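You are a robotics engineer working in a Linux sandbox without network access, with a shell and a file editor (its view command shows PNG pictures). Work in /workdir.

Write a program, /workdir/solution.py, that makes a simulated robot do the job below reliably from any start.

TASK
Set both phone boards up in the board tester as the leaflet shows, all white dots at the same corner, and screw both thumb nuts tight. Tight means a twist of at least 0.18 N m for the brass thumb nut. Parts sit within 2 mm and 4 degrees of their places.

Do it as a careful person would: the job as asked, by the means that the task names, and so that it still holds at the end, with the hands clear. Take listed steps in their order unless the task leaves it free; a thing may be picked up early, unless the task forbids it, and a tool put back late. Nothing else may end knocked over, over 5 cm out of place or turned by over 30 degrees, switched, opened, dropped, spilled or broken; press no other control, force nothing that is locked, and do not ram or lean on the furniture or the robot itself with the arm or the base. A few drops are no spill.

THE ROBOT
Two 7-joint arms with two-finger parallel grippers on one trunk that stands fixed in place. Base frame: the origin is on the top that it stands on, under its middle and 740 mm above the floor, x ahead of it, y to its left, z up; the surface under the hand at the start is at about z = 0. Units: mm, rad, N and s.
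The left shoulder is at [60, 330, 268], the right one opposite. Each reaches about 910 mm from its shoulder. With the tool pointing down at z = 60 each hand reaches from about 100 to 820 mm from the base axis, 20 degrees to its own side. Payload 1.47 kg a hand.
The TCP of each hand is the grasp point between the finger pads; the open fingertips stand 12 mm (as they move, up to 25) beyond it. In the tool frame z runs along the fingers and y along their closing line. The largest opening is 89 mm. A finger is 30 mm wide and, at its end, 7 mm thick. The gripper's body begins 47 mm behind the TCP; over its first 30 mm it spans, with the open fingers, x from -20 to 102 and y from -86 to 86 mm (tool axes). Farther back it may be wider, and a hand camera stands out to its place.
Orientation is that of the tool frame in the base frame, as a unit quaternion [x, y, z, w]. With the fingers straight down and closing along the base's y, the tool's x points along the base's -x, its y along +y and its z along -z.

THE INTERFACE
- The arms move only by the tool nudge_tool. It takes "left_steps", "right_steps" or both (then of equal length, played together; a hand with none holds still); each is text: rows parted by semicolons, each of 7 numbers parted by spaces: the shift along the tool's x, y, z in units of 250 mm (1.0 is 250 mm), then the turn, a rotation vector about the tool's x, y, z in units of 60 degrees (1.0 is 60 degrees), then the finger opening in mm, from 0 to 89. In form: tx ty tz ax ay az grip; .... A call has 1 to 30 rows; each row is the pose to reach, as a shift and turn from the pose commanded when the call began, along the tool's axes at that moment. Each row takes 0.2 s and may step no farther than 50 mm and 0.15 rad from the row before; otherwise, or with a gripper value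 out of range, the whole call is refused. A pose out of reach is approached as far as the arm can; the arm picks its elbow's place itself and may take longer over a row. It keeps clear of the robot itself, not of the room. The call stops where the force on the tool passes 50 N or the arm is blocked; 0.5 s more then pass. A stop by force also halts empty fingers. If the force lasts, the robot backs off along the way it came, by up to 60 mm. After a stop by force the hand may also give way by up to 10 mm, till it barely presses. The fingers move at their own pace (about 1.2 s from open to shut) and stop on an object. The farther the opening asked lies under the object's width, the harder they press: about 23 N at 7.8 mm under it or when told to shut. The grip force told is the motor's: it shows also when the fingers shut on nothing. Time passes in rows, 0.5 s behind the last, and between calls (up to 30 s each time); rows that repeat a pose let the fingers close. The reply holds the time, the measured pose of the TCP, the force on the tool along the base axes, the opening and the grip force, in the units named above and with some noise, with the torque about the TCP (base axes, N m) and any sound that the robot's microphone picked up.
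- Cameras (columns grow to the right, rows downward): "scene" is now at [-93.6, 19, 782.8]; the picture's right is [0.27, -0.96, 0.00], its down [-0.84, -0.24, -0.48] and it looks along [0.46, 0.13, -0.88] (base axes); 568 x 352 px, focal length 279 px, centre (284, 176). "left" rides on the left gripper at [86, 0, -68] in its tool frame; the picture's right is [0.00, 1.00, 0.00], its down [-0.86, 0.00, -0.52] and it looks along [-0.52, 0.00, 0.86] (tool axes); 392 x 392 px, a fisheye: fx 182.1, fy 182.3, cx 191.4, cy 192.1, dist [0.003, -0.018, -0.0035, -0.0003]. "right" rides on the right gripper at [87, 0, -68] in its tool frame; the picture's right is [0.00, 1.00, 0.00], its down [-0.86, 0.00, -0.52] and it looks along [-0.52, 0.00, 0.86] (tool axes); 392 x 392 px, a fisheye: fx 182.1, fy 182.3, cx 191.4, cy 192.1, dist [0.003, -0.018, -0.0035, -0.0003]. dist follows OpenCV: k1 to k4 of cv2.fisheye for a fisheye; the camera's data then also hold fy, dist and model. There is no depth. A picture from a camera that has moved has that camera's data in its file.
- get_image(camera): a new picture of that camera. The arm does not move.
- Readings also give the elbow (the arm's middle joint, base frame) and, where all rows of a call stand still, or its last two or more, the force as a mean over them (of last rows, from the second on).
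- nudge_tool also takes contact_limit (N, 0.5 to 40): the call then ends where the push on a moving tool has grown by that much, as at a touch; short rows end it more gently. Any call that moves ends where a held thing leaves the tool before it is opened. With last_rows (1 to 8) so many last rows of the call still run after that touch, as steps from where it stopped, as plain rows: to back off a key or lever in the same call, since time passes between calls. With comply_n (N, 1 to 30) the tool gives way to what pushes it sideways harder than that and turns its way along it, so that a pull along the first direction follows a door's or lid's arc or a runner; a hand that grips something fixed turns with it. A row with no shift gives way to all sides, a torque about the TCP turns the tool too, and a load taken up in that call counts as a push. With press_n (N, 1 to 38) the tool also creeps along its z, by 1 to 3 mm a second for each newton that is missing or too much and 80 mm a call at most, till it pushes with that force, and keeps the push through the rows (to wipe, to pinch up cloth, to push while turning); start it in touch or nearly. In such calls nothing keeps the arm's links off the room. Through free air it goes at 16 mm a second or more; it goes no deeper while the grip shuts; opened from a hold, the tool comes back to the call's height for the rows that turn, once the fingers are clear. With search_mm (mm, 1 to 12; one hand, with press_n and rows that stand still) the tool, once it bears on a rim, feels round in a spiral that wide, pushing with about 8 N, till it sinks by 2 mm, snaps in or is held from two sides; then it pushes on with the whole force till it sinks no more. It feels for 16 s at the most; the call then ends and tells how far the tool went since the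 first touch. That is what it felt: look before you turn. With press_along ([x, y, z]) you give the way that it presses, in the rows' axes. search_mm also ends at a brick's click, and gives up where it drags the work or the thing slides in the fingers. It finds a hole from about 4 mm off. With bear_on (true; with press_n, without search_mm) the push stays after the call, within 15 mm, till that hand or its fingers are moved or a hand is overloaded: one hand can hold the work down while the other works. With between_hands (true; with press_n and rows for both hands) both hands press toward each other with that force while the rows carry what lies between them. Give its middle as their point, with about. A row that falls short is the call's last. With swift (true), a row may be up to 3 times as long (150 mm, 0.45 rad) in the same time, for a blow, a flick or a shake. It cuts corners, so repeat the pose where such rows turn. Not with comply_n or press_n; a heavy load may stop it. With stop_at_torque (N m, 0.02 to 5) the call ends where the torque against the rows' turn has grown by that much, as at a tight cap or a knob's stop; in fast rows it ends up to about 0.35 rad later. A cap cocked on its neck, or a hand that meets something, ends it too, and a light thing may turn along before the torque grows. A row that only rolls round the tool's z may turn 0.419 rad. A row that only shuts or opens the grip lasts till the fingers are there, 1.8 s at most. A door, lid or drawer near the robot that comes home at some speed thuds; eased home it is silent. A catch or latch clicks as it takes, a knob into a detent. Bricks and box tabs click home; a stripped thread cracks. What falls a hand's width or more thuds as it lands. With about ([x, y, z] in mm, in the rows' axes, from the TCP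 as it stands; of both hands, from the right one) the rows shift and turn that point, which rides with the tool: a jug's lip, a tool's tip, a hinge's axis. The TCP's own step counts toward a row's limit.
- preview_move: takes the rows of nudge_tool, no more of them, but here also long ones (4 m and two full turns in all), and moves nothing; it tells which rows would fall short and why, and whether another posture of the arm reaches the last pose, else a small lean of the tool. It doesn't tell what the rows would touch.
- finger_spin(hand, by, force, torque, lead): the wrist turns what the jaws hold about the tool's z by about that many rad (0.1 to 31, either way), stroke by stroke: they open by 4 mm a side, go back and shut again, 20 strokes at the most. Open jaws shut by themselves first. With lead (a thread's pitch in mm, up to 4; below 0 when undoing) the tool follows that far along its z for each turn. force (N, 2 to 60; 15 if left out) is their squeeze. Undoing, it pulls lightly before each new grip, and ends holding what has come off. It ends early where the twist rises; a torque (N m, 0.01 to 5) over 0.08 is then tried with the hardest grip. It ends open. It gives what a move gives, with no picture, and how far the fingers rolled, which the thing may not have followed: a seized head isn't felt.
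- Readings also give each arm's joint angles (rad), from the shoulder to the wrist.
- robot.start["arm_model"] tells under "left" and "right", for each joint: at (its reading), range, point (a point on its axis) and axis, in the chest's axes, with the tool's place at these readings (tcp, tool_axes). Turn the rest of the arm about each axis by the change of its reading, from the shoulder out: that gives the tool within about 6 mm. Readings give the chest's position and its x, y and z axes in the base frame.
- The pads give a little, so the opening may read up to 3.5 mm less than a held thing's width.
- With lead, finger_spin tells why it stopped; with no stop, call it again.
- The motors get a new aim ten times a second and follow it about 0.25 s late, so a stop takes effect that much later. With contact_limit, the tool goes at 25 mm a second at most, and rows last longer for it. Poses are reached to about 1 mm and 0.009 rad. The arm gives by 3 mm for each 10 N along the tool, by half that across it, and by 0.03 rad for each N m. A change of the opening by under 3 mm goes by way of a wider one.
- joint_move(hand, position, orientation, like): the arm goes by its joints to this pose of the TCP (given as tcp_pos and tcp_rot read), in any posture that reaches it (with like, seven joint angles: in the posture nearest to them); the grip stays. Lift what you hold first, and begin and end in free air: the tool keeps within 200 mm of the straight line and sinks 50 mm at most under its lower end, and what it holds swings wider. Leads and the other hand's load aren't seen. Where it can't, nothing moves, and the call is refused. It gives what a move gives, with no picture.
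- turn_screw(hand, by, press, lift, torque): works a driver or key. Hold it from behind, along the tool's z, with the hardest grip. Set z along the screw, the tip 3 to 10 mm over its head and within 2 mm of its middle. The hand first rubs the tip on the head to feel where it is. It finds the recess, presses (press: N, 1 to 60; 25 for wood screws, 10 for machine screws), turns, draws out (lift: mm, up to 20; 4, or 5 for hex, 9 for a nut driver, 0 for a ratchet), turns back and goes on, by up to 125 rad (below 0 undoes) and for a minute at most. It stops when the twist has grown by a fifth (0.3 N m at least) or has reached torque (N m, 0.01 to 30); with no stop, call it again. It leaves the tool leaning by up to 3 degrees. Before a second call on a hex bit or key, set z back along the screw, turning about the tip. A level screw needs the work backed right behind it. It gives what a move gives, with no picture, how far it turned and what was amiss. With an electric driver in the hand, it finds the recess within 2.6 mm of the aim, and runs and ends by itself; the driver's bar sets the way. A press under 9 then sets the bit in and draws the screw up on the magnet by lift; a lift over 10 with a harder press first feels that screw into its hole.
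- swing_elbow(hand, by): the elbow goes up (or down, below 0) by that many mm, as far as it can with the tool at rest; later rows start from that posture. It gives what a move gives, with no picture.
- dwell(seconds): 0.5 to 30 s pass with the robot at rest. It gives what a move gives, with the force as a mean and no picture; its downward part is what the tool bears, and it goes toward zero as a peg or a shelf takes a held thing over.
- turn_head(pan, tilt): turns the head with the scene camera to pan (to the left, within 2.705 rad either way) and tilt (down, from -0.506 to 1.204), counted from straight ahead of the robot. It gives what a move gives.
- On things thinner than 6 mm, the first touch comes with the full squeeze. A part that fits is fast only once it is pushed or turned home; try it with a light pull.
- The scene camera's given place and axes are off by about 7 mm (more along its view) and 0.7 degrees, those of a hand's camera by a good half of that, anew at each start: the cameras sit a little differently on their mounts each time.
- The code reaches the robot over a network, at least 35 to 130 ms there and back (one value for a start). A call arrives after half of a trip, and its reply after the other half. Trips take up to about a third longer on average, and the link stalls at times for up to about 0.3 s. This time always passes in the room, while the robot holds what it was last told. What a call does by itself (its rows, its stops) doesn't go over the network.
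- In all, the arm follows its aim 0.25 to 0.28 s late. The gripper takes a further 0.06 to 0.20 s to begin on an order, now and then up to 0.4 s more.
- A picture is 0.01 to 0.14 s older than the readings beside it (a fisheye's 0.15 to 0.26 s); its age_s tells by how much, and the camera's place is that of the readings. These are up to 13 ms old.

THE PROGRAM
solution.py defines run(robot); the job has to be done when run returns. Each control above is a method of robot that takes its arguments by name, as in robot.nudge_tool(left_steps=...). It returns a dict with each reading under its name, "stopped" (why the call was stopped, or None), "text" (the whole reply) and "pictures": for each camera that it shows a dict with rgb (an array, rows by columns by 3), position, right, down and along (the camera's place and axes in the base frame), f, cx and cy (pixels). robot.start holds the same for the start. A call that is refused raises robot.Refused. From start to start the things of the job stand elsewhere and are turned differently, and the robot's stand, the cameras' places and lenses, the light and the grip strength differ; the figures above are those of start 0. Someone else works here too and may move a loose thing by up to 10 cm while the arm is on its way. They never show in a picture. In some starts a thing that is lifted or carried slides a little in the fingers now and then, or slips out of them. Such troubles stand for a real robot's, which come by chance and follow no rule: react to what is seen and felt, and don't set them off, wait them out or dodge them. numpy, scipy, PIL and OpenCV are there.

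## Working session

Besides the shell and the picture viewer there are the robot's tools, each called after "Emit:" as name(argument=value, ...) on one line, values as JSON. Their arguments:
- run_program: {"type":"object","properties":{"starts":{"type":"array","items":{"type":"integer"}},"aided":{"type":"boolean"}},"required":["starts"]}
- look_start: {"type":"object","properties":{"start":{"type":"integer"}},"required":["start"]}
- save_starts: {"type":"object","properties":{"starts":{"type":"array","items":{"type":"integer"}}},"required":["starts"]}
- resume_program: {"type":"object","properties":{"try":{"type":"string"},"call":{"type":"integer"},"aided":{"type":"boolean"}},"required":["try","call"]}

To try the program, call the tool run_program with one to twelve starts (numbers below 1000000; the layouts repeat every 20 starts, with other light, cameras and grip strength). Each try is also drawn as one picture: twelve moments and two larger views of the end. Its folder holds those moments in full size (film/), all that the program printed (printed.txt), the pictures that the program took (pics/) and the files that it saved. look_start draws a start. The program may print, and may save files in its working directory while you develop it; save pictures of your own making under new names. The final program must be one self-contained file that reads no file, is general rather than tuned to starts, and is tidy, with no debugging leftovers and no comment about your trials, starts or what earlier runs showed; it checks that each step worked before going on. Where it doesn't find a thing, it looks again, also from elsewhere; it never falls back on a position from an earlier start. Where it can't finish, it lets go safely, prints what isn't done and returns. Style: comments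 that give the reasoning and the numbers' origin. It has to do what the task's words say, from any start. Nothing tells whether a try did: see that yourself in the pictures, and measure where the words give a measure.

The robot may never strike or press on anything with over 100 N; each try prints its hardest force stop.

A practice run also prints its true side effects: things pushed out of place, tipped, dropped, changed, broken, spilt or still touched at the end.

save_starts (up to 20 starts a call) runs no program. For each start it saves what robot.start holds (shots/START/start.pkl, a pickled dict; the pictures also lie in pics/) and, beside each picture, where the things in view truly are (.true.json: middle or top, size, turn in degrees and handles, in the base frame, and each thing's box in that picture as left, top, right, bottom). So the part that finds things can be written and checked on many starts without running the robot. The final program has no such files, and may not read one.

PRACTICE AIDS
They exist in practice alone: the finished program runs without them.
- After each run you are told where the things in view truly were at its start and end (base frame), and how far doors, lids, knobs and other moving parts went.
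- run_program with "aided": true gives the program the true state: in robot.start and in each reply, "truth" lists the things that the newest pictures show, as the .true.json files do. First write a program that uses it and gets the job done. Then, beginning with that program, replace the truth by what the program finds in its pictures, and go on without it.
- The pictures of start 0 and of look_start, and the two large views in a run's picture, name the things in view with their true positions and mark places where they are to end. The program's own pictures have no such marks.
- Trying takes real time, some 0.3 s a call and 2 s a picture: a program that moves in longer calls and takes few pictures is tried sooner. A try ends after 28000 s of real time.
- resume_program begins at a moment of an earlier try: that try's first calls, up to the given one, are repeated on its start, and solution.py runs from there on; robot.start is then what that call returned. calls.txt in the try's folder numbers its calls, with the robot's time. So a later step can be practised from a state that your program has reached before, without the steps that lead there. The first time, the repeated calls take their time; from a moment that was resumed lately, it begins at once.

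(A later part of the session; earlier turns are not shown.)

```bash
cd /workdir && cat src/a_head.py && cat src/c_arm.py
```

```text
"""Set both phone boards up in the board tester and screw its two thumb nuts tight.

The leaflet's order is: black locating plate, green signal board, orange pin plate, blue
logic board, red pressure plate, two brass nuts. All white dots lie at one corner and the
boards' narrow tabs point away from it.

Things are found by colour in the hand cameras' pictures and then measured by fitting their
edges. Each part is looked at again just before it is taken, in the hand just before it is
set down, and in its place afterwards; a part that is not where it belongs is taken again.

Units are mm, rad and N. A pose is a 4 x 4 matrix in the base frame.
"""
from dataclasses import dataclass

import cv2
import numpy as np
from scipy.ndimage import gaussian_filter1d, map_coordinates
from scipy.optimize import least_squares
from scipy.spatial.transform import Rotation

UP = np.array([0.0, 0.0, 1.0])
inv = np.linalg.inv
norm = np.linalg.norm
rad = np.radians


class Setback(Exception):
    """A step did not work out; a fresh look and another attempt may mend it."""


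class Unfinished(Exception):
    """The job cannot go on."""


# ---------------------------------------------------------------------------- geometry

def wrap(angle):
    return (angle + np.pi) % (2 * np.pi) - np.pi


def pose(place=(0, 0, 0), turn=(0, 0, 0)):
    """The pose with this position and rotation vector."""
    result = np.eye(4)
    result[:3, :3] = Rotation.from_rotvec(np.array(turn, float)).as_matrix()
    result[:3, 3] = place
    return result


def level(place, yaw):
    return pose(place, (0, 0, yaw))


def shifted(frame, by):
    return pose(by) @ frame


def at_height(frame, z):
    return shifted(frame, (0, 0, z - frame[2, 3]))


def apply(frame, points):
    return np.asarray(points, float) @ frame[:3, :3].T + frame[:3, 3]


def turn_of(frame):
    return Rotation.from_matrix(frame[:3, :3]).as_rotvec()


def yaw_of(frame):
    return np.arctan2(frame[1, 0], frame[0, 0])


def tilt_of(frame):
    return np.arccos(np.clip(frame[2, 2], -1, 1))


def apart(a, b):
    """The horizontal distance of two poses."""
    return norm(a[:2, 3] - b[:2, 3])


def turn_between(a, b):
    """The shortest rotation vector that takes unit vector a to b."""
    axis = np.cross(a, b)
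    if norm(axis) < 1e-9:
        return np.zeros(3) if a @ b > 0 else np.array([np.pi, 0, 0])
    return axis / norm(axis) * np.arctan2(norm(axis), a @ b)


FLIP = pose(turn=(np.pi, 0, 0))


def tool_pose(place, yaw, lean=(0, 0, 0)):
    """Fingers down, camera side toward yaw, then leant by a rotation vector in tool axes."""
    return level(place, yaw) @ FLIP @ pose(turn=lean)


def yaw_and_lean(tool):
    lean = turn_between(-UP, tool[:3, 2])
    upright = pose(turn=-lean) @ tool
    return yaw_of(upright), upright[:3, :3].T @ lean


# ---------------------------------------------------------------------------- the things
# A part's frame lies in the middle of its underside, z up, with the white dot toward
# (-x, -y). The sizes were measured in calibrated close-ups and by touch.

def box(x0, x1, y0, y1):
    return np.array([(x0, y0), (x1, y0), (x1, y1), (x0, y1)], float)


def disc(x, y, radius, count=16):
    angle = np.arange(count) * 2 * np.pi / count
    return np.c_[x + radius * np.cos(angle), y + radius * np.sin(angle)]


def edge_points(polygon, top, depth, spacing, inset=0.0):
    """Rows of (x, y, z, outward normal x, y, depth of the side face below that edge)."""
    rows = []
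    for a, b in zip(polygon, np.roll(polygon, -1, axis=0)):
        length = norm(b - a)
        way = (b - a) / length
        count = max(1, round((length - 2 * inset) / spacing))
        for s in inset + (np.arange(count) + 0.5) / count * (length - 2 * inset):
            rows.append([*(a + way * s), top, way[1], -way[0], depth])
    return np.array(rows)


def ring_points(x, y, radius, top, depth=0.0, count=10):
    normals = disc(0, 0, 1, count)
    return np.c_[normals * radius + (x, y), np.full(count, top), normals, np.full(count, depth)]


@dataclass(eq=False)
class Shape:
    name: str
    colour: str
    outline: np.ndarray     # counter-clockwise
    top: float              # height of the main upper face
    edges: np.ndarray       # see edge_points
    patches: list           # (colour, polygon) painted over the main colour
    seat: float = 0.0       # height of the underside in the finished stack
    dot: tuple = None

    @property
    def width(self):
        return np.ptp(self.outline[:, 1])


POST_X = 48.0
POST_TOP = 58.0
BASE_TOP = 20.0
DOT_RADIUS = 3.5


def plate(name, colour, width, top, seat, patches=()):
    outline = box(-60, 60, -width / 2, width / 2)
    dot = (-54.2, 6 - width / 2)
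    edges = [edge_points(outline, top, top, 3.5, inset=4), ring_points(*dot, DOT_RADIUS, top),
             ring_points(POST_X, 0, 3.4, top), ring_points(-POST_X, 0, 3.4, top)]
    edges += [edge_points(polygon, top, 0, 3.5, inset=1) for _, polygon in patches]
    return Shape(name, colour, outline, top, np.vstack(edges), list(patches), seat, dot)


def board(name, colour, seat, chips):
    """A 1.2 mm board with chips 1.5 high. These end only 1 mm from its long sides, where
    the two edges would blur into one, so those stretches are left out."""
    outline = np.array([(-31, -13), (31, -13), (31, 3), (19, 3), (19, 13), (-31, 13)], float)
    rim, edges, patches = edge_points(outline, 1.2, 1.2, 1.5, inset=1), [], []
    for chip_colour, x0, x1 in chips:
        rim = rim[(rim[:, 0] < x0 - 1.5) | (rim[:, 0] > x1 + 1.5)]
        patches.append((chip_colour, box(x0, x1, -12, 12)))
        points = edge_points(patches[-1][1], 2.7, 1.5, 2, inset=1.5)
        edges.append(points[np.abs(points[:, 3]) > 0.5])
    return Shape(name, colour, outline, 1.2, np.vstack([rim, *edges]), patches, seat)


# The base's rounded rim shows as an edge 1 mm under its top.
BASE = Shape("tester base", "grey", box(-75, 75, -45, 45), BASE_TOP,
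             np.vstack([edge_points(box(-74.85, 74.85, -44.85, 44.85), 19, 19, 4, inset=2),
                        ring_points(-66.8, -36.2, DOT_RADIUS, BASE_TOP)]),
             [(None, box(-64, 64, -30, 30))], dot=(-66.8, -36.2))
LOCATING = plate("locating plate", "black", 52, 6.0, 20.0)
SIGNAL = board("signal board", "green", 26.0, [("grey", -22, -6.1), ("grey", 0.1, 12)])
PIN = plate("pin plate", "orange", 44, 6.0, 29.0)
LOGIC = board("logic board", "blue", 35.0, [("copper", -20, -8.1), ("black", -3, 11)])
PRESSURE = plate("pressure plate", "red", 40, 8.0, 38.0, [(None, box(-14, 14, -7, 7))])
STACK = [LOCATING, SIGNAL, PIN, LOGIC, PRESSURE]
BOARDS = [SIGNAL, LOGIC]

# The nut is a knurled head on a narrower hub.
NUT_RADIUS, NUT_HEIGHT, HUB_RADIUS, HUB_HEIGHT, BORE_RADIUS = 13.0, 15.0, 6.0, 6.0, 3.2
HEAD_MIDDLE = (HUB_HEIGHT + NUT_HEIGHT) / 2
NUT = Shape("thumb nut", "brass", disc(0, 0, NUT_RADIUS), NUT_HEIGHT,
            np.vstack([ring_points(0, 0, NUT_RADIUS, NUT_HEIGHT, NUT_HEIGHT - HUB_HEIGHT, 40),
                       ring_points(0, 0, BORE_RADIUS, NUT_HEIGHT, count=12)]),
            [(None, disc(0, 0, 4))], seat=46.0)

# The leaflet is a sheet 420 wide that leans back by 1 in 2 up to a height of 265.
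LEAFLET_HALF, LEAFLET_SLOPE, LEAFLET_TOP = 210.0, 0.5, 265.0


def fingertip(opening):
    """How far the fingertips stand beyond the TCP. They swing on 55 mm links; the formula
    fits touches on the table at openings from 15 to 89 within 0.3 mm."""
    return 25.5 - 55 + np.sqrt(55 ** 2 - (opening / 2 - 8.5) ** 2)


def finger_corners(opening, side):
    """Corners, in the tool frame, of a hull round one finger and its links."""
    tip, pad = fingertip(opening), opening / 2
    section = [(pad, tip), (pad + 8, tip), (pad + 14, tip - 35), (pad + 42, -47), (pad, -47)]
    return np.array([(x, side * y, z) for x in (-15, 15) for y, z in section])


def hand_corners(opening):
    """Corners of the fingers, the gripper's body and the camera."""
    body = [(x, y, z) for x in (-38, 38) for y in (-65, 65) for z in (-47, -250)]
    camera = [(102, y, z) for y in (-25, 25) for z in (-47, -95)]
    return np.vstack([finger_corners(opening, 1), finger_corners(opening, -1), body, camera])


# ---------------------------------------------------------------------------- moving

OPEN = 89.0
HOVER = 100.0   # with the TCP this high, fingertips and load pass 10 mm over the posts
TOUCH = 4.0     # N; well over the force reading's noise, and harmless to a bare board


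def line(start, end, turn=None, stride=40.0, swing=0.12):
    """Tool poses from start to end, a stride and a swing apart at most. These stay a fifth
    under a row's limits. The yaw changes by turn, or else the short way round."""
    (yaw, lean), (end_yaw, end_lean) = yaw_and_lean(start), yaw_and_lean(end)
    turn = wrap(end_yaw - yaw) if turn is None else turn
    shift = end[:3, 3] - start[:3, 3]
    count = int(max(norm(shift) / stride, np.hypot(turn, norm(end_lean - lean)) / swing)) + 1
    return [tool_pose(start[:3, 3] + shift * s, yaw + turn * s, lean + (end_lean - lean) * s)
            for s in np.arange(1, count + 1) / count]


class Arm:
    """One arm with its hand and camera. Every move starts from the measured pose."""

    def __init__(self, robot, side):
        self.robot, self.side = robot, side
        self.sign = 1 if side == "left" else -1
        self.shoulder = np.array([60.0, 330.0 * self.sign])
        self.reply = robot.start
        self.opening = OPEN
        self.mount = inv(self.tool) @ camera_pose(robot.start["pictures"][side])
        self.correction = np.eye(4)
        self.calibrated = False
        self.leaflet = None

    def reading(self, name):
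        return self.reply[f"{self.side}_{name}"]

    @property
    def tool(self):
        turn = Rotation.from_quat(self.reading("tcp_rot")).as_rotvec()
        return pose(self.reading("tcp_pos"), turn)

    @property
    def gap(self):
        return self.reading("finger_gap")

    def view(self, picture):
        return View(picture, self.mount, self.correction, self.gap)

    def look(self):
        self.play([self.tool])      # a picture is up to 0.26 s old: let the arm come to rest
        return self.view(self.robot.get_image(camera=self.side)["pictures"][self.side])

    def rows(self, poses):
        """The poses as rows, their rotation vectors running on past half a circle."""
        rows, turn = [], np.zeros(3)
        for item in poses:
            step = inv(self.tool) @ item
            short = turn_of(step)
            around = short * (1 - 2 * np.pi / (norm(short) + 1e-9))
            turn = around if norm(turn) > 2 and short @ turn < 0 else short
            values = (*step[:3, 3] / 250, *turn / rad(60), self.opening)
            rows.append(" ".join(f"{value:.6f}" for value in values))
        return {f"{self.side}_steps": ";".join(rows)}

    def play(self, poses, **options):
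        """Run through the poses; returns why the robot stopped early, or None. Twenty rows
        a call keep each call's turn under half a circle."""
        for first in range(0, len(poses), 20):
            batch = poses[first:first + 20]
            self.reply = self.robot.nudge_tool(**self.rows(batch), **options)
            if self.reply["stopped"]:
                return self.reply["stopped"]
            miss = inv(self.tool) @ batch[-1]
            if norm(miss[:3, 3]) > 9 or norm(turn_of(miss)) > 0.028:
                return "it fell short"
        return None

    def move(self, poses):
        reason = self.play(poses)
        if reason:
            raise Setback(f"the {self.side} arm stopped: {reason}")

    def grip(self, opening):
        self.opening = float(np.clip(opening, 0, OPEN))
        self.play([self.tool])

    def holds(self, width):
        """The pads give, so the opening may read up to 3.5 mm under the thing's width."""
        return -4.5 < self.gap - width < 2.5 and self.reading("finger_force") > 5

    def rise(self, z=HOVER, stride=15.0):
        if self.tool[2, 3] < z - 2:
            self.move(line(self.tool, at_height(self.tool, z), stride=stride))

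    def feel(self, end, limit=TOUCH):
        """Creep to a pose and tell whether something was touched. At 1.5 mm a row the stop's
        delay of 0.25 s adds 2 mm, which the arm's give turns into 6 N."""
        return bool(self.play(line(self.tool, end, stride=1.5), contact_limit=limit))

    def steer(self, end):
        """One step toward a pose. The joints stick and then jump by almost a millimetre, so
        it takes out only part of the sideways miss, and none of a small one."""
        shift = end[:3, 3] - self.tool[:3, 3]
        turn = turn_of(end @ inv(self.tool))
        shift[:2] *= 0.6 if norm(shift[:2]) > 0.3 else 0
        turn *= 0.6 * (np.abs(turn) > 0.004)
        aim = pose(self.tool[:3, 3] + shift, turn) @ pose(turn=turn_of(self.tool))
        self.move(line(self.tool, aim, stride=2.0))

    def approach(self, end, fall=9.0):
        """Come down on a pose in steps of 3 mm: joints that keep moving one way jump least."""
        self.move(line(self.tool, shifted(end, fall * UP), stride=15.0))
        for height in np.arange(fall - 3, -1, -3):
            self.steer(shifted(end, height * UP))

    def settle(self, end):
        """Get within 0.45 mm of the vertical through a pose, at the present height."""
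        end = at_height(end, self.tool[2, 3])
        for _ in range(10):
            if apart(self.tool, end) < 0.45 and norm(turn_of(end @ inv(self.tool))) < 0.012:
                break
            self.steer(end)

    def search(self):
        """Press lightly and feel round for the hole under the held thing."""
        down = (self.tool[:3, :3].T @ -UP).tolist()
        self.reply = self.robot.nudge_tool(**self.rows([self.tool] * 2), press_n=8, search_mm=3,
                                           press_along=down)

    def clearance(self, tool, opening=OPEN):
        """The room between the hand and the leaflet, which is too light to be felt."""
        x, y, z = apply(inv(self.leaflet) @ tool, hand_corners(opening)).T
        in_front = (LEAFLET_SLOPE * z - x).min() / np.hypot(1, LEAFLET_SLOPE)
        # Its ends are found less well than its foot: 30 mm are added there.
        return max(in_front, y.min() - LEAFLET_HALF - 30, -y.max() - LEAFLET_HALF - 30,
                   z.min() - LEAFLET_TOP)

    def bearing(self, tool):
        return np.arctan2(*(tool[:2, 3] - self.shoulder)[::-1])

    def twist(self, tool):
        """About what the last joint reads at this pose; it ends at 175 degrees either way."""
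        return wrap(yaw_and_lean(tool)[0] - self.bearing(tool))

    def route(self, end):
        """Up, across and down to a pose, high enough to clear the leaflet and turning the way
        that the wrist allows. Returns the legs as (from, to, turn), or None if out of reach."""
        start = self.tool
        short = wrap(yaw_and_lean(end)[0] - yaw_and_lean(start)[0])
        wrist = (self.sign * self.reading("joint angles")[6]
                 - wrap(self.bearing(end) - self.bearing(start)))
        for turn in sorted((short, short - 2 * np.pi * np.sign(short)),
                           key=lambda turn: abs(wrist + turn)):
            if abs(wrist + turn) > rad(240):    # more than the elbow could make up for
                continue
            for z in np.arange(HOVER, 330, 20):
                up, over = (at_height(item, max(z, item[2, 3])) for item in (start, end))
                if all(self.clearance(item) > 20 for item in line(up, over, turn)):
                    break
            legs = [(start, up, None), (up, over, turn), (over, end, None)]
            poses = [item for leg in legs for item in line(*leg, stride=150, swing=0.6)]
            if "every row is in reach" in self.robot.preview_move(**self.rows(poses))["text"]:
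                return legs
        return None

    def travel(self, end):
        legs = self.route(end)
        if legs is None:
            raise Setback(f"the {self.side} arm cannot get there")
        self.move([item for leg in legs for item in line(*leg, stride=30)])
```

```bash
cd /workdir && cat src/b_vision.py
```

```text
# ---------------------------------------------------------------------------- pictures
# Pictures are balanced so that the table mat has this colour; grey things then come out
# neutral whatever the light and the camera's cast.
MAT = np.array([107.5, 152.4, 127.5])
# Per colour: share of red, share of green, spread of those, range of brightness (mat = 1).
COLOURS = {
    "mat": (0.277, 0.393, 0.022, 0.3, 2.0),
    "wood": (0.405, 0.343, 0.022, 0.4, 2.5),
    "grey": (0.333, 0.333, 0.025, 0.8, 9.0),
    "black": (0.325, 0.328, 0.030, 0.2, 0.85),
    "orange": (0.560, 0.310, 0.045, 0.4, 2.5),
    "red": (0.690, 0.170, 0.075, 0.3, 2.5),
    "blue": (0.190, 0.270, 0.070, 0.3, 2.0),
    "green": (0.260, 0.440, 0.050, 0.25, 1.4),
    "copper": (0.450, 0.310, 0.035, 0.7, 3.0),
    "brass": (0.500, 0.390, 0.050, 0.15, 3.0),
}


def likeness(image, colour):
    """From 0 to 1: how much each pixel of a balanced image looks like that colour."""
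    red, green, spread, darkest, brightest = COLOURS[colour]
    total = image.sum(-1) + 1e-3
    off = np.hypot(image[..., 0] / total - red, image[..., 1] / total - green) / spread
    bright = total / MAT.sum()
    gate = np.clip(np.minimum(bright / darkest - 1, 1 - bright / brightest) * 5 + 0.5, 0, 1)
    return (gate / (1 + (off / 1.5) ** 4)).astype(np.float32)


def balanced(rgb):
    """The white gripper body, always at the picture's foot, gives a first balance that is
    good enough to pick out the mat; the mat then sets colour and brightness."""
    image = rgb.astype(np.float32)
    rows, columns = image.shape[:2]
    body = image[int(0.86 * rows):int(0.94 * rows), int(0.4 * columns):int(0.6 * columns)]
    rough = image / np.median(body.reshape(-1, 3), axis=0)
    red, green, blue = np.moveaxis(rough, -1, 0)
    mat = (green > 1.2 * red) & (green > 1.07 * blue) & (green < 1.4 * blue) & (green > 0.25)
    if mat.sum() < 500:
        return (rough * 225).astype(np.float32)
    return (image / np.median(image[mat], axis=0) * MAT).astype(np.float32)


def camera_pose(picture):
    axes = np.array([picture["right"], picture["down"], picture["along"]]).T
    return pose(picture["position"], Rotation.from_matrix(axes).as_rotvec())


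class View:
    """A hand camera's picture with what is needed to measure in it."""

    def __init__(self, picture, mount, correction, opening):
        self.lens = picture
        self.image = balanced(picture["rgb"])
        self.given = camera_pose(picture)
        self.tool = self.given @ inv(mount)
        self.opening = opening
        self.correct(correction)

    def correct(self, correction):
        """Set the camera's true pose, and mask what the hand itself hides."""
        self.camera = self.given @ correction
        rows, columns = self.image.shape[:2]
        v, u = np.mgrid[:rows, :columns]
        # The image circle ends 195 px from the centre, the gripper's body begins 115 px
        # below it.
        u, v = (u - self.lens["cx"]) / self.lens["f"], (v - self.lens["cy"]) / self.lens["f"]
        self.free = ((np.hypot(u, v) < 1.02) & (v < 0.6)).astype(np.uint8)
        for side in (1, -1):
            self.hide(apply(self.tool, finger_corners(self.opening, side)))

    def hide(self, corners):
        hull = cv2.convexHull(np.round(self.project(corners)).astype(np.int32))
        cv2.fillConvexPoly(self.free, hull, 0)
        cv2.polylines(self.free, [hull], True, 0, 4)

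    def project(self, points, camera=None):
        """Pixels of points in the base frame, by OpenCV's fisheye model."""
        camera = self.camera if camera is None else camera
        local = (points - camera[:3, 3]) @ camera[:3, :3]
        radius = np.hypot(local[..., 0], local[..., 1]) + 1e-9
        angle = np.minimum(np.arctan2(radius, local[..., 2]), 1.5)
        bent = angle * np.polyval([*self.lens["dist"][::-1], 1], angle ** 2) / radius
        return np.stack([self.lens["cx"] + self.lens["f"] * bent * local[..., 0],
                         self.lens["cy"] + self.lens["fy"] * bent * local[..., 1]], -1)

    def shows(self, pixels):
        return map_coordinates(self.free, [pixels[..., 1], pixels[..., 0]], order=0) > 0

    def colours(self, pixels):
        where = [pixels[..., 1], pixels[..., 0]]
        return np.stack([map_coordinates(self.image[..., c], where, order=1, mode="nearest")
                         for c in range(3)], -1)

    def plan(self, area, z, grain):
        """The plane at height z as a map (rows along y, columns along x): each cell's
        place, its colour, and whether the picture shows it."""
        x, y = np.meshgrid(np.arange(area[0], area[1], grain), np.arange(area[2], area[3], grain))
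        places = np.stack([x, y, np.full(x.shape, float(z))], -1)
        pixels = self.project(places).astype(np.float32)
        image = cv2.remap(self.image, pixels, None, cv2.INTER_LINEAR)
        return places, image, cv2.remap(self.free, pixels, None, cv2.INTER_NEAREST) > 0


# ---------------------------------------------------------------------------- finding

def stencil(polygon, yaw, reach, grain):
    """A turned polygon as a mask of 2 * reach + 1 cells a side."""
    mask = np.zeros((2 * reach + 1, 2 * reach + 1), np.uint8)
    corners = (polygon @ level((0, 0, 0), yaw)[:2, :2].T / grain + reach) * 16
    cv2.fillPoly(mask, [np.round(corners).astype(np.int32)], 1, shift=4)
    return mask


def mean_under(field, mask):
    return cv2.filter2D(field, -1, mask.astype(np.float32) / max(mask.sum(), 1),
                        borderType=cv2.BORDER_CONSTANT)


def template_score(fields, shape, yaw, grain):
    """For each cell, how well the shape fits there at this yaw: the share of its face in the
    right colours, less that of a border (3 to 9 mm out, clear of the blur) in them."""
    reach = int((norm(shape.outline, axis=1).max() + 13) / grain) + 1
    face = stencil(shape.outline, yaw, reach, grain)
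    away = cv2.distanceTransform(1 - face, cv2.DIST_L2, 3) * grain
    border = (away > 3) & (away <= 9)
    regions = {}
    for colour, polygon in shape.patches:
        patch = stencil(polygon, yaw, reach, grain)
        face = face * (1 - patch)
        if colour:
            regions[colour] = regions.get(colour, 0) | patch
    regions[shape.colour] = face
    shares = [mean_under(fields[colour], mask).clip(0) for colour, mask in regions.items()]
    # The ground may well share one colour with a board, but not all of them.
    spill = np.min([mean_under(fields[colour], border) for colour in regions], axis=0)
    return np.prod(shares, axis=0) ** (1 / min(len(shares), 2)) - len(shares) * spill


def spot(view, shape, area, z, allowed):
    """Search a view for a shape whose top lies near height z. Returns (score, pose) for the
    best few places; allowed(places) tells where the shape may be."""
    grain = 2.0 if area[1] - area[0] < 300 or shape.width < 30 else 3.0
    places, image, seen = view.plan(area, z, grain)
    names = {shape.colour} | {colour for colour, _ in shape.patches if colour}
    # What is hidden counts a little as any colour: a part may lie half behind a finger.
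    fields = {name: np.where(seen, likeness(image, name), np.float32(0.3)) for name in names}
    length = norm(shape.outline, axis=1).max()
    step = rad(4 if length > 50 else 7.5)
    yaws = [0.0] if shape is NUT else np.arange(0, np.pi if shape.dot else 2 * np.pi, step)
    best, best_yaw = np.zeros(seen.shape), np.zeros(seen.shape)
    for yaw in yaws:
        score = template_score(fields, shape, yaw, grain)
        best_yaw[score > best] = yaw
        best = np.maximum(best, score)
    best *= allowed(places) & seen
    found = []
    while len(found) < 4 and best.max() > 0.1:
        cell = np.unravel_index(np.argmax(best), best.shape)
        found.append((float(best[cell]), level(places[cell] - shape.top * UP, best_yaw[cell])))
        best[norm(places - places[cell], axis=2) < 1.5 * length] = 0
    return found


def dot_contrast(view, shape, where):
    """How much brighter the dot's place is than its surround (0 if hidden)."""
    def brightness(radius):
        ring = np.c_[disc(*shape.dot, radius, 8), np.full(8, shape.top)]
        pixels = view.project(apply(where, ring))
        return np.median(view.colours(pixels).min(-1)) if view.shows(pixels).all() else np.nan
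    return float(np.nan_to_num(1 - brightness(5.2) / (brightness(1.5) + 1e-3)))


def find_leaflet(view):
    """(score, pose) of the middle of the leaflet's foot, x pointing into the leaflet: a
    straight edge with mat before it, paper behind it and mat again past its ends."""
    grain = 4.0
    places, image, seen = view.plan((300, 800, -500, 750), 0, grain)
    mat, paper = likeness(image, "mat") * seen, likeness(image, "grey") * seen
    reach = int((LEAFLET_HALF + 60) / grain)
    best = (0.0, None)
    for yaw in rad(np.arange(-24, 25, 1.5)):
        def mean(field, *limits):
            return mean_under(field, stencil(box(*limits), yaw, reach, grain))
        half = LEAFLET_HALF
        score = (mean(paper, 2, 16, -half, half) - mean(paper, -16, -2, -half, half)
                 - mean(mat, 2, 100, -half, half)
                 - 0.25 * mean(paper, 2, 16, half, half + 40)
                 - 0.25 * mean(paper, 2, 16, -half - 40, -half))
        cell = np.unravel_index(np.argmax(score), score.shape)
        if score[cell] > best[0]:
            best = (float(score[cell]), level(places[cell], yaw))
    return best


# ---------------------------------------------------------------------------- measuring

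def find_edges(view, shape, where, reach):
    """Look for each of the shape's edges within reach pixels of where it is expected.
    Returns the model points that should show, where each was seen, the direction in which
    that tells something, and whether a clear edge was there."""
    points, depth = shape.edges[:, :3], shape.edges[:, 5]
    normals = np.c_[shape.edges[:, 3:5], np.zeros(len(points))]
    eye = apply(inv(where), view.camera[:3, 3]) - points
    side = depth * (eye * normals).sum(1) / eye[:, 2]   # the side face's width as seen
    usable = (side < 0.4) | (side > 5)      # a narrow glimpse of it blurs into the edge
    pixels = view.project(apply(where, points))
    along = view.project(apply(where, points + 0.1 * np.cross(UP, normals))) - pixels
    across = along[:, ::-1] * (1, -1) / (norm(along, axis=1)[:, None] + 1e-9)
    offsets = np.arange(-reach - 2, reach + 2.01, 0.25)
    lines = pixels[:, None] + across[:, None] * offsets[:, None]
    usable &= view.shows(pixels)
    slope = norm(gaussian_filter1d(view.colours(lines), 2.0, axis=1, order=1), axis=2) * 4
    slope *= view.shows(lines)
    peak = np.zeros(slope.shape, bool)
    peak[:, 1:-1] = (slope[:, 1:-1] >= slope[:, :-2]) & (slope[:, 1:-1] > slope[:, 2:])
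    merit = slope * peak * np.exp(-0.5 * (offsets / reach) ** 2) * (np.abs(offsets) <= reach)
    best = np.clip(np.argmax(merit, axis=1), 1, len(offsets) - 2)
    before, top, after = (slope[np.arange(len(best)), best + k] for k in (-1, 0, 1))
    offset = offsets[best] + 0.125 * (before - after) / np.minimum(before - 2 * top + after, -1e-6)
    clear = merit.max(1) > 7    # the pictures' grain gives slopes of about 3 a pixel
    seen = pixels + across * np.clip(offset, -reach, reach)[:, None]
    return points[usable], seen[usable], across[usable], clear[usable]


@dataclass
class Fit:
    where: np.ndarray
    quality: float          # share of the expected edge points seen within 0.7 px
    count: int              # number of those points
    correction: np.ndarray  # further correction of the camera's pose

    @property
    def good(self):
        return self.quality > 0.6 and self.count > 20


# How far a fit may leave its starting pose, as standard deviations of x, y, z and the turns.
FLAT = (30, 30, 0.01, 1e-4, 1e-4, 0.5)
ANY_HEIGHT = (30, 30, 10, 1e-4, 1e-4, 0.5)
# The camera sees a held thing at 45 degrees and cannot well tell its height from its x, so
# the height stays as measured before the grasp.
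IN_HAND = (5, 2, 0.1, 0.005, 0.01, 0.02)
ANY_POSE = (30, 30, 10, 0.2, 0.2, 0.5)
# The task puts the hand cameras' mounting error at a good half of 7 mm and 0.7 degrees.
MOUNT_SPREAD = (4, 4, 4, 0.01, 0.01, 0.01)


def fit_edges(views, shape, start, spread, reaches=(4, 2.5, 1.5, 1.5), calibrate=False):
    """Move the shape (and, to calibrate, the camera on its mount) till its edges lie on
    those in the views."""
    spread = np.array([*spread, *(MOUNT_SPREAD if calibrate else ())], float)
    cameras = [view.camera for view in views]

    def unpack(x):
        x = x * spread
        return start @ pose(x[:3], x[3:6]), pose(x[6:9], x[9:]) if calibrate else np.eye(4)

    def misses(x):
        where, correction = unpack(x)
        return np.concatenate([
            ((view.project(apply(where, points), camera @ correction) - seen) * across).sum(1)
            for view, camera, (points, seen, across, _) in zip(views, cameras, edges)])

    x = np.zeros(len(spread))
    for reach in reaches:
        where, correction = unpack(x)
        edges = []
        for view, camera in zip(views, cameras):
            view.camera = camera @ correction
            edges.append(find_edges(view, shape, where, reach))
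            view.camera = camera
        clear = np.concatenate([item[3] for item in edges])
        if clear.sum() < 8:
            return Fit(start, 0.0, 0, np.eye(4))
        # Neighbouring points err alike, so the prior counts as if a point were good to 0.6 px.
        x = least_squares(lambda x: np.r_[misses(x)[clear], 0.6 * x], x, x_scale="jac",
                          loss="cauchy", f_scale=reach / 3.5, max_nfev=15).x
    hits = clear & (np.abs(misses(x)) < 0.7)
    where, correction = unpack(x)
    return Fit(where, float(hits.mean()), int(hits.sum()), correction)


def best_fit(view, shape, starts, spread):
    return max((fit_edges([view], shape, start, spread, (4, 2.5, 1.5)) for start in starts),
               key=lambda fit: fit.count)


def measure(view, shape, rough):
    """The best fit near a rough pose: lying flat if that fits, else leaning on something.
    The dot, or a board's own pattern, tells which way round a part lies."""
    along = [rough @ pose((x, 0, 0)) for x in (0, -3, 3)]
    fit = best_fit(view, shape, along, ANY_HEIGHT)
    if fit.quality < 0.8 and shape in STACK:
        leans = [fit.where @ pose(turn=(x, y, 0)) for x in (-0.25, 0, 0.25) for y in (-0.2, 0, 0.2)]
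        leaning = best_fit(view, shape, leans, ANY_POSE)
        fit = leaning if leaning.count > 1.15 * fit.count else fit
    if shape.dot:
        options = (fit.where, fit.where @ level((0, 0, 0), np.pi))
        contrasts = [dot_contrast(view, shape, option) for option in options]
        if abs(contrasts[0] - contrasts[1]) < 0.08:
            return Fit(fit.where, 0.0, 0, np.eye(4))
        spread = ANY_POSE if tilt_of(fit.where) > 0.01 else ANY_HEIGHT
        fit = fit_edges([view], shape, options[np.argmax(contrasts)], spread, (2, 1.5))
    return fit


def measure_held(view, shape, expected):
    """The fit of a part in the hand, which may have slid or swung between the pads."""
    fit = fit_edges([view], shape, expected, IN_HAND)
    if fit.quality < 0.85:
        slides = [view.tool @ pose((x, 0, z), (0, swing, 0)) @ inv(view.tool) @ expected
                  for x in (-8, -4, 0, 4, 8) for z in (0, 3) for swing in (-0.12, 0, 0.12)]
        slid = best_fit(view, shape, slides, ANY_POSE)
        fit = slid if slid.count > 1.1 * fit.count else fit
    return fit


def nut_patch(view, near):
    """The pixels round a nut near this point, with how surely each shows brass and how
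    surely the bore. Lit or shaded, brass has a blue share under 0.16; wood has 0.25."""
    share = view.image / (view.image.sum(-1, keepdims=True) + 1e-3)
    brass = np.clip((0.23 - share[..., 2]) / 0.07, 0, 1) * (share[..., 1] > 0.34) * view.free
    size = 15 * view.lens["f"] / norm(view.camera[:3, 3] - near)
    bright = view.image.mean(-1)
    kernel = cv2.getStructuringElement(cv2.MORPH_ELLIPSE, (int(0.6 * size) | 1,) * 2)
    dip = 1 - bright / (cv2.morphologyEx(bright, cv2.MORPH_CLOSE, kernel) + 1)
    grid = np.mgrid[:brass.shape[0], :brass.shape[1]][::-1].reshape(2, -1).T
    middle = view.project(near)
    for _ in range(4):      # slide onto the middle of the brass
        close = grid[norm(grid - middle, axis=1) < 1.2 * size]
        weight = brass[close[:, 1], close[:, 0]] + 1e-6
        middle = weight @ close / weight.sum() if len(close) else middle
    pixels = grid[(norm(grid - middle, axis=1) < 1.3 * size) & (grid.sum(1) % 2 == 0)]
    pixels = pixels[view.shows(pixels)]
    brass, dip = (field[pixels[:, 1], pixels[:, 0]] for field in (brass, dip))
    return middle, pixels, brass, brass * np.clip(3 * dip - 0.4, 0, 1)


def fit_nut(views, near):
    """A nut's pose however it lies, from its silhouette and its bore in a few views.
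    Returns the pose and the mean squared misfit."""
    ways = disc(0, 0, 1, 24)
    rim = np.c_[ways, np.zeros(24)]
    head = np.vstack([rim * NUT_RADIUS + z * UP for z in (HUB_HEIGHT, NUT_HEIGHT)])
    hub = np.vstack([rim * HUB_RADIUS + z * UP for z in (0, HUB_HEIGHT)])
    patches = [nut_patch(view, near) for view in views]
    if min(len(patch[1]) for patch in patches) < 50:
        return level(near, 0), 1.0
    centre = least_squares(lambda point: np.concatenate(
        [view.project(point) - patch[0] for view, patch in zip(views, patches)]), near).x
    reaches = [patch[1] @ ways.T for patch in patches]

    def placed(x, axis):
        return (pose(centre + x[:3], turn_between(UP, axis)) @ pose(turn=(*x[3:], 0))
                @ pose(-9.7 * UP))     # the middle of its bulk is 9.7 above its foot

    def misfit(x, axis):
        where = placed(x, axis)
        rows = []
        for view, reach, (_, _, brass, dark) in zip(views, reaches, patches):
            def inside(points):
                limits = (view.project(apply(where, points)) @ ways.T).max(0)
                return 0.5 - 0.5 * np.tanh((reach - limits).max(1))
            from_above = apply(inv(where), view.camera[:3, 3])[2] > HEAD_MIDDLE
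            rows += [np.maximum(inside(head), inside(hub)) - brass,
                     inside(rim * BORE_RADIUS + NUT_HEIGHT * from_above * UP) - dark]
        return np.concatenate(rows)

    axes = [-UP] + [np.array([*(way * np.sin(tilt)), np.cos(tilt)])
                    for tilt in rad((30, 60, 90, 120)) for way in disc(0, 0, 1, 12)]
    axes.sort(key=lambda axis: norm(misfit(np.zeros(5), axis)))
    results = [(least_squares(misfit, np.zeros(5), args=(axis,), x_scale=(1, 1, 1, 0.1, 0.1),
                              max_nfev=15), axis) for axis in [UP] + axes[:5]]
    best, axis = min(results, key=lambda item: item[0].cost)
    return placed(best.x, axis), float(np.mean(best.fun ** 2))
```

```bash
cd /workdir && cat src/d_job.py
```

```text
# ---------------------------------------------------------------------------- the job

BENCH = (70, 660, -380, 590)    # x and y limits of what the hands can work on
REACH = 700.0                   # from the shoulder, with the fingers down
SUPPORT = {LOCATING: BASE, SIGNAL: LOCATING, PIN: BASE, LOGIC: PIN, PRESSURE: BASE, NUT: BASE}
SETBACKS = 12                   # so many failed attempts in all, and the job is given up
THREAD_PITCH = 1.0              # of the M6 posts
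TIGHT = 0.3                     # N m; the 0.18 asked for, and a margin


def grip_pose(tips, yaw, lean, width):
    """The tool's pose with its fingertips at this point; a positive lean raises the camera."""
    return tool_pose(tips, yaw, (0, lean, 0)) @ pose((0, 0, -fingertip(width)))


def grips(shape):
    """(cost, tool pose in the thing's frame) for each way to hold it.

    A board is held in the middle, where its pocket's walls leave a gap, with the fingertips
    2 mm under it: the pads' ends would ride over its edge. They end 1 mm over the underside
    of a plate or of a nut's head, so that the thing seats first. Off-centre and leaning grips
    are for a plate so near an arm's own foot that the wrist has no room over it."""
    if shape is NUT:
        return [(0, grip_pose((0, 0, HUB_HEIGHT + 1), yaw, 0, shape.width))
                for yaw in rad(np.arange(0, 360, 30))]
    if shape in BOARDS:
        return [(0, grip_pose((0, 0, -2), yaw, 0, shape.width)) for yaw in (0, np.pi)]
    return [(abs(x) / 8 + 11 * lean,
             grip_pose((x * np.cos(yaw), 0, 1 + 15 * np.sin(lean)), yaw, lean, shape.width))
            for yaw in (0, np.pi) for x in (0, -22, -44) for lean in rad((0, 15, 30, 45))]


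def viewpoint(arm, tool, where, shape):
    """The hovering pose, turned like this tool pose, that has the camera over the thing:
    from there its outline is a clean silhouette and the fingers hide little of it."""
    camera = apply(inv(where), (tool @ arm.mount)[:3, 3])[:2]
    limit = np.minimum(shape.outline.max(0), (50, 15))
    shift = where[:3, :2] @ (np.clip(camera, -limit, limit) - camera)
    return at_height(shifted(tool, shift), max(HOVER, tool[2, 3] + 25))


def hull(shape, where):
    return apply(where, [(x, y, z) for x, y in shape.outline for z in (0, shape.top)])


def clutter(view, tool, width):
    """The share of the ground under the open fingers that shows neither mat nor wood."""
    tips = [(x, side * (width / 2 + y), fingertip(width))
            for x in (-14, 0, 14) for y in (8, 12, 16) for side in (1, -1)]
    colours = view.colours(view.project(apply(tool, tips)))
    return np.mean(np.maximum(likeness(colours, "mat"), likeness(colours, "wood")) < 0.4)


class Job:
    def __init__(self, robot):
        self.arms = [Arm(robot, "left"), Arm(robot, "right")]
        self.arm = None         # the one at work; the other is parked
        self.overviews = [arm.view(robot.start["pictures"][arm.side]) for arm in self.arms]
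        self.leaflet = None
        self.tester = None
        self.last_seen = {}     # for each shape, where to look first
        self.homes = {}         # for each part, where it can be put back
        self.in_hand = None     # the shape held and its pose in the tool frame
        self.stacked = 0        # how many parts of the stack have been seen in place
        self.nuts = {}          # for each post that has a nut (by its x): is that tight?

    # ------------------------------------------------------------------------ the arms

    def park(self, arm):
        rest = tool_pose((300, 480 * arm.sign, 280), -np.pi / 2 * arm.sign)
        if apart(arm.tool, rest) > 30:
            arm.travel(rest)

    def choose(self, options, arms=None):
        """Of options(arm), a list of (cost, tool poses), the cheapest that an arm can do. The
        left arm comes first; the right one serves for what lies beyond its reach."""
        for arm in arms or self.arms:
            ranked = []
            for cost, poses in options(arm):
                room = min(arm.clearance(item) for item in poses)
                if room < 6 or max(norm(item[:2, 3] - arm.shoulder) for item in poses) > REACH:
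                    continue
                # A wrist near the end of its range drags the elbow down into a cramped posture.
                twist = max(abs(arm.twist(item)) for item in poses)
                turn = abs(arm.twist(poses[0]) - arm.twist(arm.tool))
                ranked.append((cost + max(30 - room, 0) / 4 + 3 * max(twist - 1.9, 0) + turn / 4,
                               poses))
            if ranked and arm is not self.arm:
                self.park(self.arms[arm is self.arms[0]])
                self.arm = arm
            for _, poses in sorted(ranked, key=lambda item: item[0]):
                if all(arm.route(item) for item in poses):
                    return poses
        raise Setback("no hand can get there")

    def look_at(self, shape, where, z=HOVER, turn=None, leans=(0, 20, 40), arms=None):
        """A view of a thing from above, with the wrist turned as near to turn as may be."""
        def options(arm):
            for twist in np.arange(-2.4, 2.5, 0.3):
                wanted = arm.twist(arm.tool) if turn is None else turn * arm.sign
                for lean in rad(leans):
                    tool = tool_pose(where[:3, 3], arm.bearing(where) + twist, (0, lean, 0))
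                    yield (3 * abs(twist - wanted) + 6 * lean,
                           [at_height(viewpoint(arm, tool, where, shape), z)])
        station, = self.choose(options, arms)
        self.arm.travel(station)
        return self.arm.look()

    # ------------------------------------------------------------------------ finding

    def locate_leaflet(self):
        score, where = max((find_leaflet(view) for view in self.overviews),
                           key=lambda item: item[0])
        if score < 0.3:
            raise Unfinished("the leaflet was not found, so the hands cannot keep clear of it")
        self.leaflet = where
        for arm in self.arms:
            arm.leaflet = where

    def allowed(self, places):
        """On the bench, and not where the leaflet's own drawings would show."""
        x, y, _ = np.moveaxis(apply(inv(self.leaflet), places), -1, 0)
        result = (~((x > -5) & (np.abs(y) < LEAFLET_HALF + 15 + x))
                  & (places[..., 0] > BENCH[0]) & (places[..., 0] < BENCH[1])
                  & (places[..., 1] > BENCH[2]) & (places[..., 1] < BENCH[3]))
        return result

    def spot(self, view, shape, area, z):
        """Scored sightings in a view, leaving out a nut that is on its post already."""
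        if shape is NUT:
            for post in self.nuts:
                view.hide(hull(NUT, self.tester @ pose((post, 0, NUT.seat + 3))))
        return [item for item in spot(view, shape, area, z, self.allowed) if item[0] > 0.25]

    def survey(self, turn):
        """New overviews of the bench, from four places high over it."""
        self.overviews = []
        for place in ((250, -130), (440, -80), (430, 280), (230, 130)):
            try:
                self.overviews.append(self.look_at(NUT, level((*place, 0), 0), 260, turn,
                                                   leans=(20, 40), arms=[self.arm]))
            except Setback:
                continue

    def sightings(self, shape):
        """Places where a thing may lie, likeliest first. When those are used up, the bench
        is surveyed again, and then once more with the hand turned."""
        if shape in self.last_seen:
            yield self.last_seen[shape]
        for turn in (None, -0.8, 0.8):
            if turn:
                self.survey(turn)
            found = [item for view in self.overviews for item in self.spot(view, shape, BENCH, 20)]
            tried = []
            for _, where in sorted(found, key=lambda item: -item[0]):
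                if len(tried) < 2 and all(apart(where, other) > 50 for other in tried):
                    tried.append(where)
                    yield where

    def examine(self, view, shape, near):
        """Measure a thing that is expected near a pose but may have been moved by 100 mm.
        It lies on the mat, on its rest or on the tester."""
        x, y, z = near[:3, 3]
        for height in (0,) if shape is BASE else sorted((0, 17, 35), key=lambda h: abs(h - z)):
            found = self.spot(view, shape, (x - 140, x + 140, y - 140, y + 140), height + shape.top)
            for _, rough in sorted(found, key=lambda item: apart(item[1], near)):
                if shape is NUT:
                    return rough
                fit = measure(view, shape, rough)
                if fit.good:
                    return fit.where
        raise Setback(f"the {shape.name} is not where it was seen")

    def find_tester(self):
        for where in self.sightings(BASE):
            try:
                view = self.look_at(BASE, where, 200, 1.8, (10, 25), self.arm and [self.arm])
                self.tester = self.last_seen[BASE] = at_height(self.examine(view, BASE, where), 0)
                return view
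            except Setback:
                continue
        raise Unfinished("the tester was not found")

    def calibrate(self):
        """Find the camera's true place on the hand from views of the tester from all round."""
        views = [self.find_tester()]
        views += [self.look_at(BASE, self.tester, HOVER, turn, (10, 25), [self.arm])
                  for turn in (1.8, 0, -1.8)]
        fit = fit_edges(views, BASE, self.tester, FLAT, (8, 5, 3, 2, 1.5, 1.5), calibrate=True)
        if fit.quality < 0.85:
            raise Setback("the views of the tester do not agree")
        self.arm.correction = self.arm.correction @ fit.correction
        self.arm.calibrated = True
        self.tester = self.last_seen[BASE] = fit.where

    def measure_stack(self, view, shape):
        """The tester's pose, taken from what this shape is to rest on or be guided by."""
        fit = fit_edges([view], BASE, self.tester, ANY_HEIGHT)
        if not fit.good or fit.quality < 0.75:
            fit = fit_edges([view], BASE, self.examine(view, BASE, self.tester), ANY_HEIGHT)
        self.tester = self.last_seen[BASE] = at_height(fit.where, 0)
        support = SUPPORT[shape]
        if support is not BASE:
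            fit = fit_edges([view], support, fit.where @ pose(support.seat * UP), FLAT)
        if not fit.good:
            raise Setback(f"the {support.name} could not be measured")
        return fit.where @ pose(-support.seat * UP)

    # ------------------------------------------------------------------------ the stack

    def close_in(self, shape):
        """Find a part and hover over it with a grip that serves at the tester too. Returns
        the part's pose and the tool's pose for that grip."""
        def options(arm):
            for cost, grip in grips(shape):
                take, put = where @ grip, self.tester @ pose(shape.seat * UP) @ grip
                yield cost, [take, viewpoint(arm, take, where, shape),
                             put, viewpoint(arm, put, self.tester, SUPPORT[shape])]

        for where in self.sightings(shape):
            try:
                measured = False
                for _ in range(5):
                    take, station, _, _ = self.choose(options)
                    if not self.arm.calibrated:
                        self.calibrate()
                        measured = False
                        continue
                    step = inv(self.arm.tool) @ station
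                    if measured and norm(step[:3, 3]) < 25 and norm(turn_of(step)) < 0.25:
                        return where, take
                    self.arm.travel(station)
                    where = self.last_seen[shape] = self.examine(self.arm.look(), shape, where)
                    measured = True
            except Setback:
                continue
        raise Unfinished(f"the {shape.name} was not found within reach")

    def take(self, shape, where, tool):
        arm = self.arm
        arm.grip(shape.width + 14)
        arm.approach(shifted(tool, 14 * UP))
        # Fingers that land on the ground just short of their depth still get a hold.
        if arm.feel(tool) and arm.tool[2, 3] > tool[2, 3] + 3.5:
            raise Setback(f"the fingers met something on the way to the {shape.name}")
        if shape.width < 30:
            arm.settle(tool)
        arm.grip(shape.width - 8)
        if not arm.holds(shape.width):
            raise Setback(f"the fingers did not close on the {shape.name}")
        self.in_hand = shape, inv(arm.tool) @ where
        arm.rise()

    def set_down(self, tool):
        """Lower what is held till it touches, at most 4 mm under this pose, and let it go."""
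        self.arm.travel(at_height(tool, max(HOVER, tool[2, 3])))
        self.arm.approach(shifted(tool, 12 * UP), 3)
        self.arm.feel(shifted(tool, -4 * UP))
        self.let_go()

    def let_go(self):
        shape, held = self.in_hand
        self.last_seen[shape] = self.arm.tool @ held
        self.arm.grip(shape.width + 10)
        self.in_hand = None
        self.arm.rise(max(HOVER, self.arm.tool[2, 3] + 20))
        self.arm.grip(OPEN)

    def aim(self, place):
        """Carry the held thing to the tester and measure both in one picture, so that the
        camera's errors mostly cancel. Returns the tool pose that sets it at this place."""
        arm = self.arm
        shape, held = self.in_hand
        for _ in range(3):
            station = viewpoint(arm, self.tester @ place @ inv(held), self.tester, SUPPORT[shape])
            arm.travel(station)
            view = arm.look()
            fit = measure_held(view, shape, view.tool @ held)
            if not arm.holds(shape.width) or fit.quality < 0.5:
                raise Setback(f"the {shape.name} is not in the hand as it should be")
            held = inv(view.tool) @ fit.where
            self.in_hand = shape, held
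            view.hide(hull(shape, fit.where))
            expected = self.tester
            stack = self.measure_stack(view, shape)
            if apart(stack, expected) < 15 and abs(yaw_of(inv(stack) @ expected)) < 0.15:
                target = stack @ place @ inv(held)
                arm.move(line(arm.tool, at_height(target, arm.tool[2, 3])))
                return target
        raise Setback("the tester does not keep its place")

    def put_board(self, shape):
        """The fingertips land on the plate, or on the pocket's walls, with the board just
        over the pocket; let go there, it slips in between the walls."""
        target = self.aim(pose(shape.seat * UP))
        self.arm.approach(shifted(target, 8 * UP))
        self.arm.feel(target)
        self.arm.settle(target)
        self.let_go()

    def put_plate(self, shape):
        """The holes catch the posts' pointed ends within 1 mm. That is about as well as the
        arm can be aimed, so a plate that lands on the ends is felt home."""
        arm = self.arm
        target = self.aim(pose(shape.seat * UP))
        arm.approach(shifted(target, (POST_TOP + 2 - shape.seat) * UP))
        for _ in range(3):
            arm.feel(at_height(arm.tool, target[2, 3] - 3))
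            if arm.tool[2, 3] < target[2, 3] + 7:
                return self.let_go()
            arm.search()
        raise Setback(f"the {shape.name} does not go onto the posts")

    def inspect(self, shape):
        """Look at the tester from above. Returns its pose and the fit of a part that is taken
        to lie flat at its seat."""
        def options(arm):
            for _, grip in grips(SIGNAL):
                yield 0, [viewpoint(arm, self.tester @ pose(shape.seat * UP) @ grip, self.tester, BASE)]
        self.arm.travel(*self.choose(options, [self.arm]))
        view = self.arm.look()
        stack = self.measure_stack(view, shape)
        return stack, best_fit(view, shape, [stack @ pose((x, 0, shape.seat)) for x in (0, -3, 3)], FLAT)

    def sits(self, shape):
        """Tell whether a part lies in its place; coax a board that rides on a pocket wall."""
        for coaxed in range(3):
            stack, fit = self.inspect(shape)
            off = inv(stack) @ fit.where
            shift, turn = norm(off[:2, 3]), abs(yaw_of(off))
            log('OFF', shape.name, desc(off), 'q %.2f' % fit.quality)
            if shape not in BOARDS:
                return fit.quality > 0.8 and shift < 1.6 and turn < rad(2)
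            if fit.quality > 0.85 and shift < (0.9 if coaxed else 0.7) and turn < rad(1.5):
                return True
            if fit.quality < 0.5 or shift > 7 or coaxed == 2:
                return False
            self.coax(shape, stack, fit.where)

    def coax(self, shape, stack, where):
        """Slide a board home under the shut fingertips, which grip it better than the plate
        does. They go 1 mm farther than needed; the far wall stops the board."""
        arm = self.arm
        grip = max((grip for _, grip in grips(shape)), key=lambda grip: (where @ grip)[:3, 0] @ arm.tool[:3, 0])
        press = shifted(grip, 4.7 * UP)
        home = stack @ pose(shape.seat * UP)
        way = (home[:3, 3] - where[:3, 3]) / (apart(home, where) + 1e-6)
        arm.grip(4)
        arm.move(line(arm.tool, at_height(where @ press, arm.tool[2, 3])))
        arm.approach(shifted(where @ press, 8 * UP))
        arm.feel(shifted(where @ press, -2 * UP))
        end = at_height(shifted(home @ press, way), arm.tool[2, 3])
        arm.play([arm.tool] * 3 + line(arm.tool, end, stride=0.5) + [end], press_n=3)
        log('coaxed tips z %.1f' % (arm.tool[2, 3] - fingertip(arm.gap)), arm.reading('wrist_force'))
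        arm.rise()
        arm.grip(OPEN)

    def stack_next(self):
        shape = STACK[self.stacked]
        where, tool = self.close_in(shape)
        on_tester = apart(where, self.tester) < 60
        if not on_tester:
            self.homes[shape] = where
        elif self.sits(shape):
            self.stacked += 1
            return
        else:
            where, tool = self.close_in(shape)
        self.take(shape, where, tool)
        if on_tester and shape not in BOARDS and self.stacked:
            # A plate that stands off its seat most likely has a board lying askew under it.
            self.set_down(self.homes[shape] @ inv(self.in_hand[1]))
            self.stacked -= 1
            return
        if shape in BOARDS:
            self.put_board(shape)
        else:
            self.put_plate(shape)
        if not self.sits(shape):
            raise Setback(f"the {shape.name} is not in its place")
        self.stacked += 1

    def run(self):
        self.locate_leaflet()
        self.calibrate()
        while self.stacked < len(STACK):
            self.stack_next()


def run(robot):
    Job(robot).run()
```

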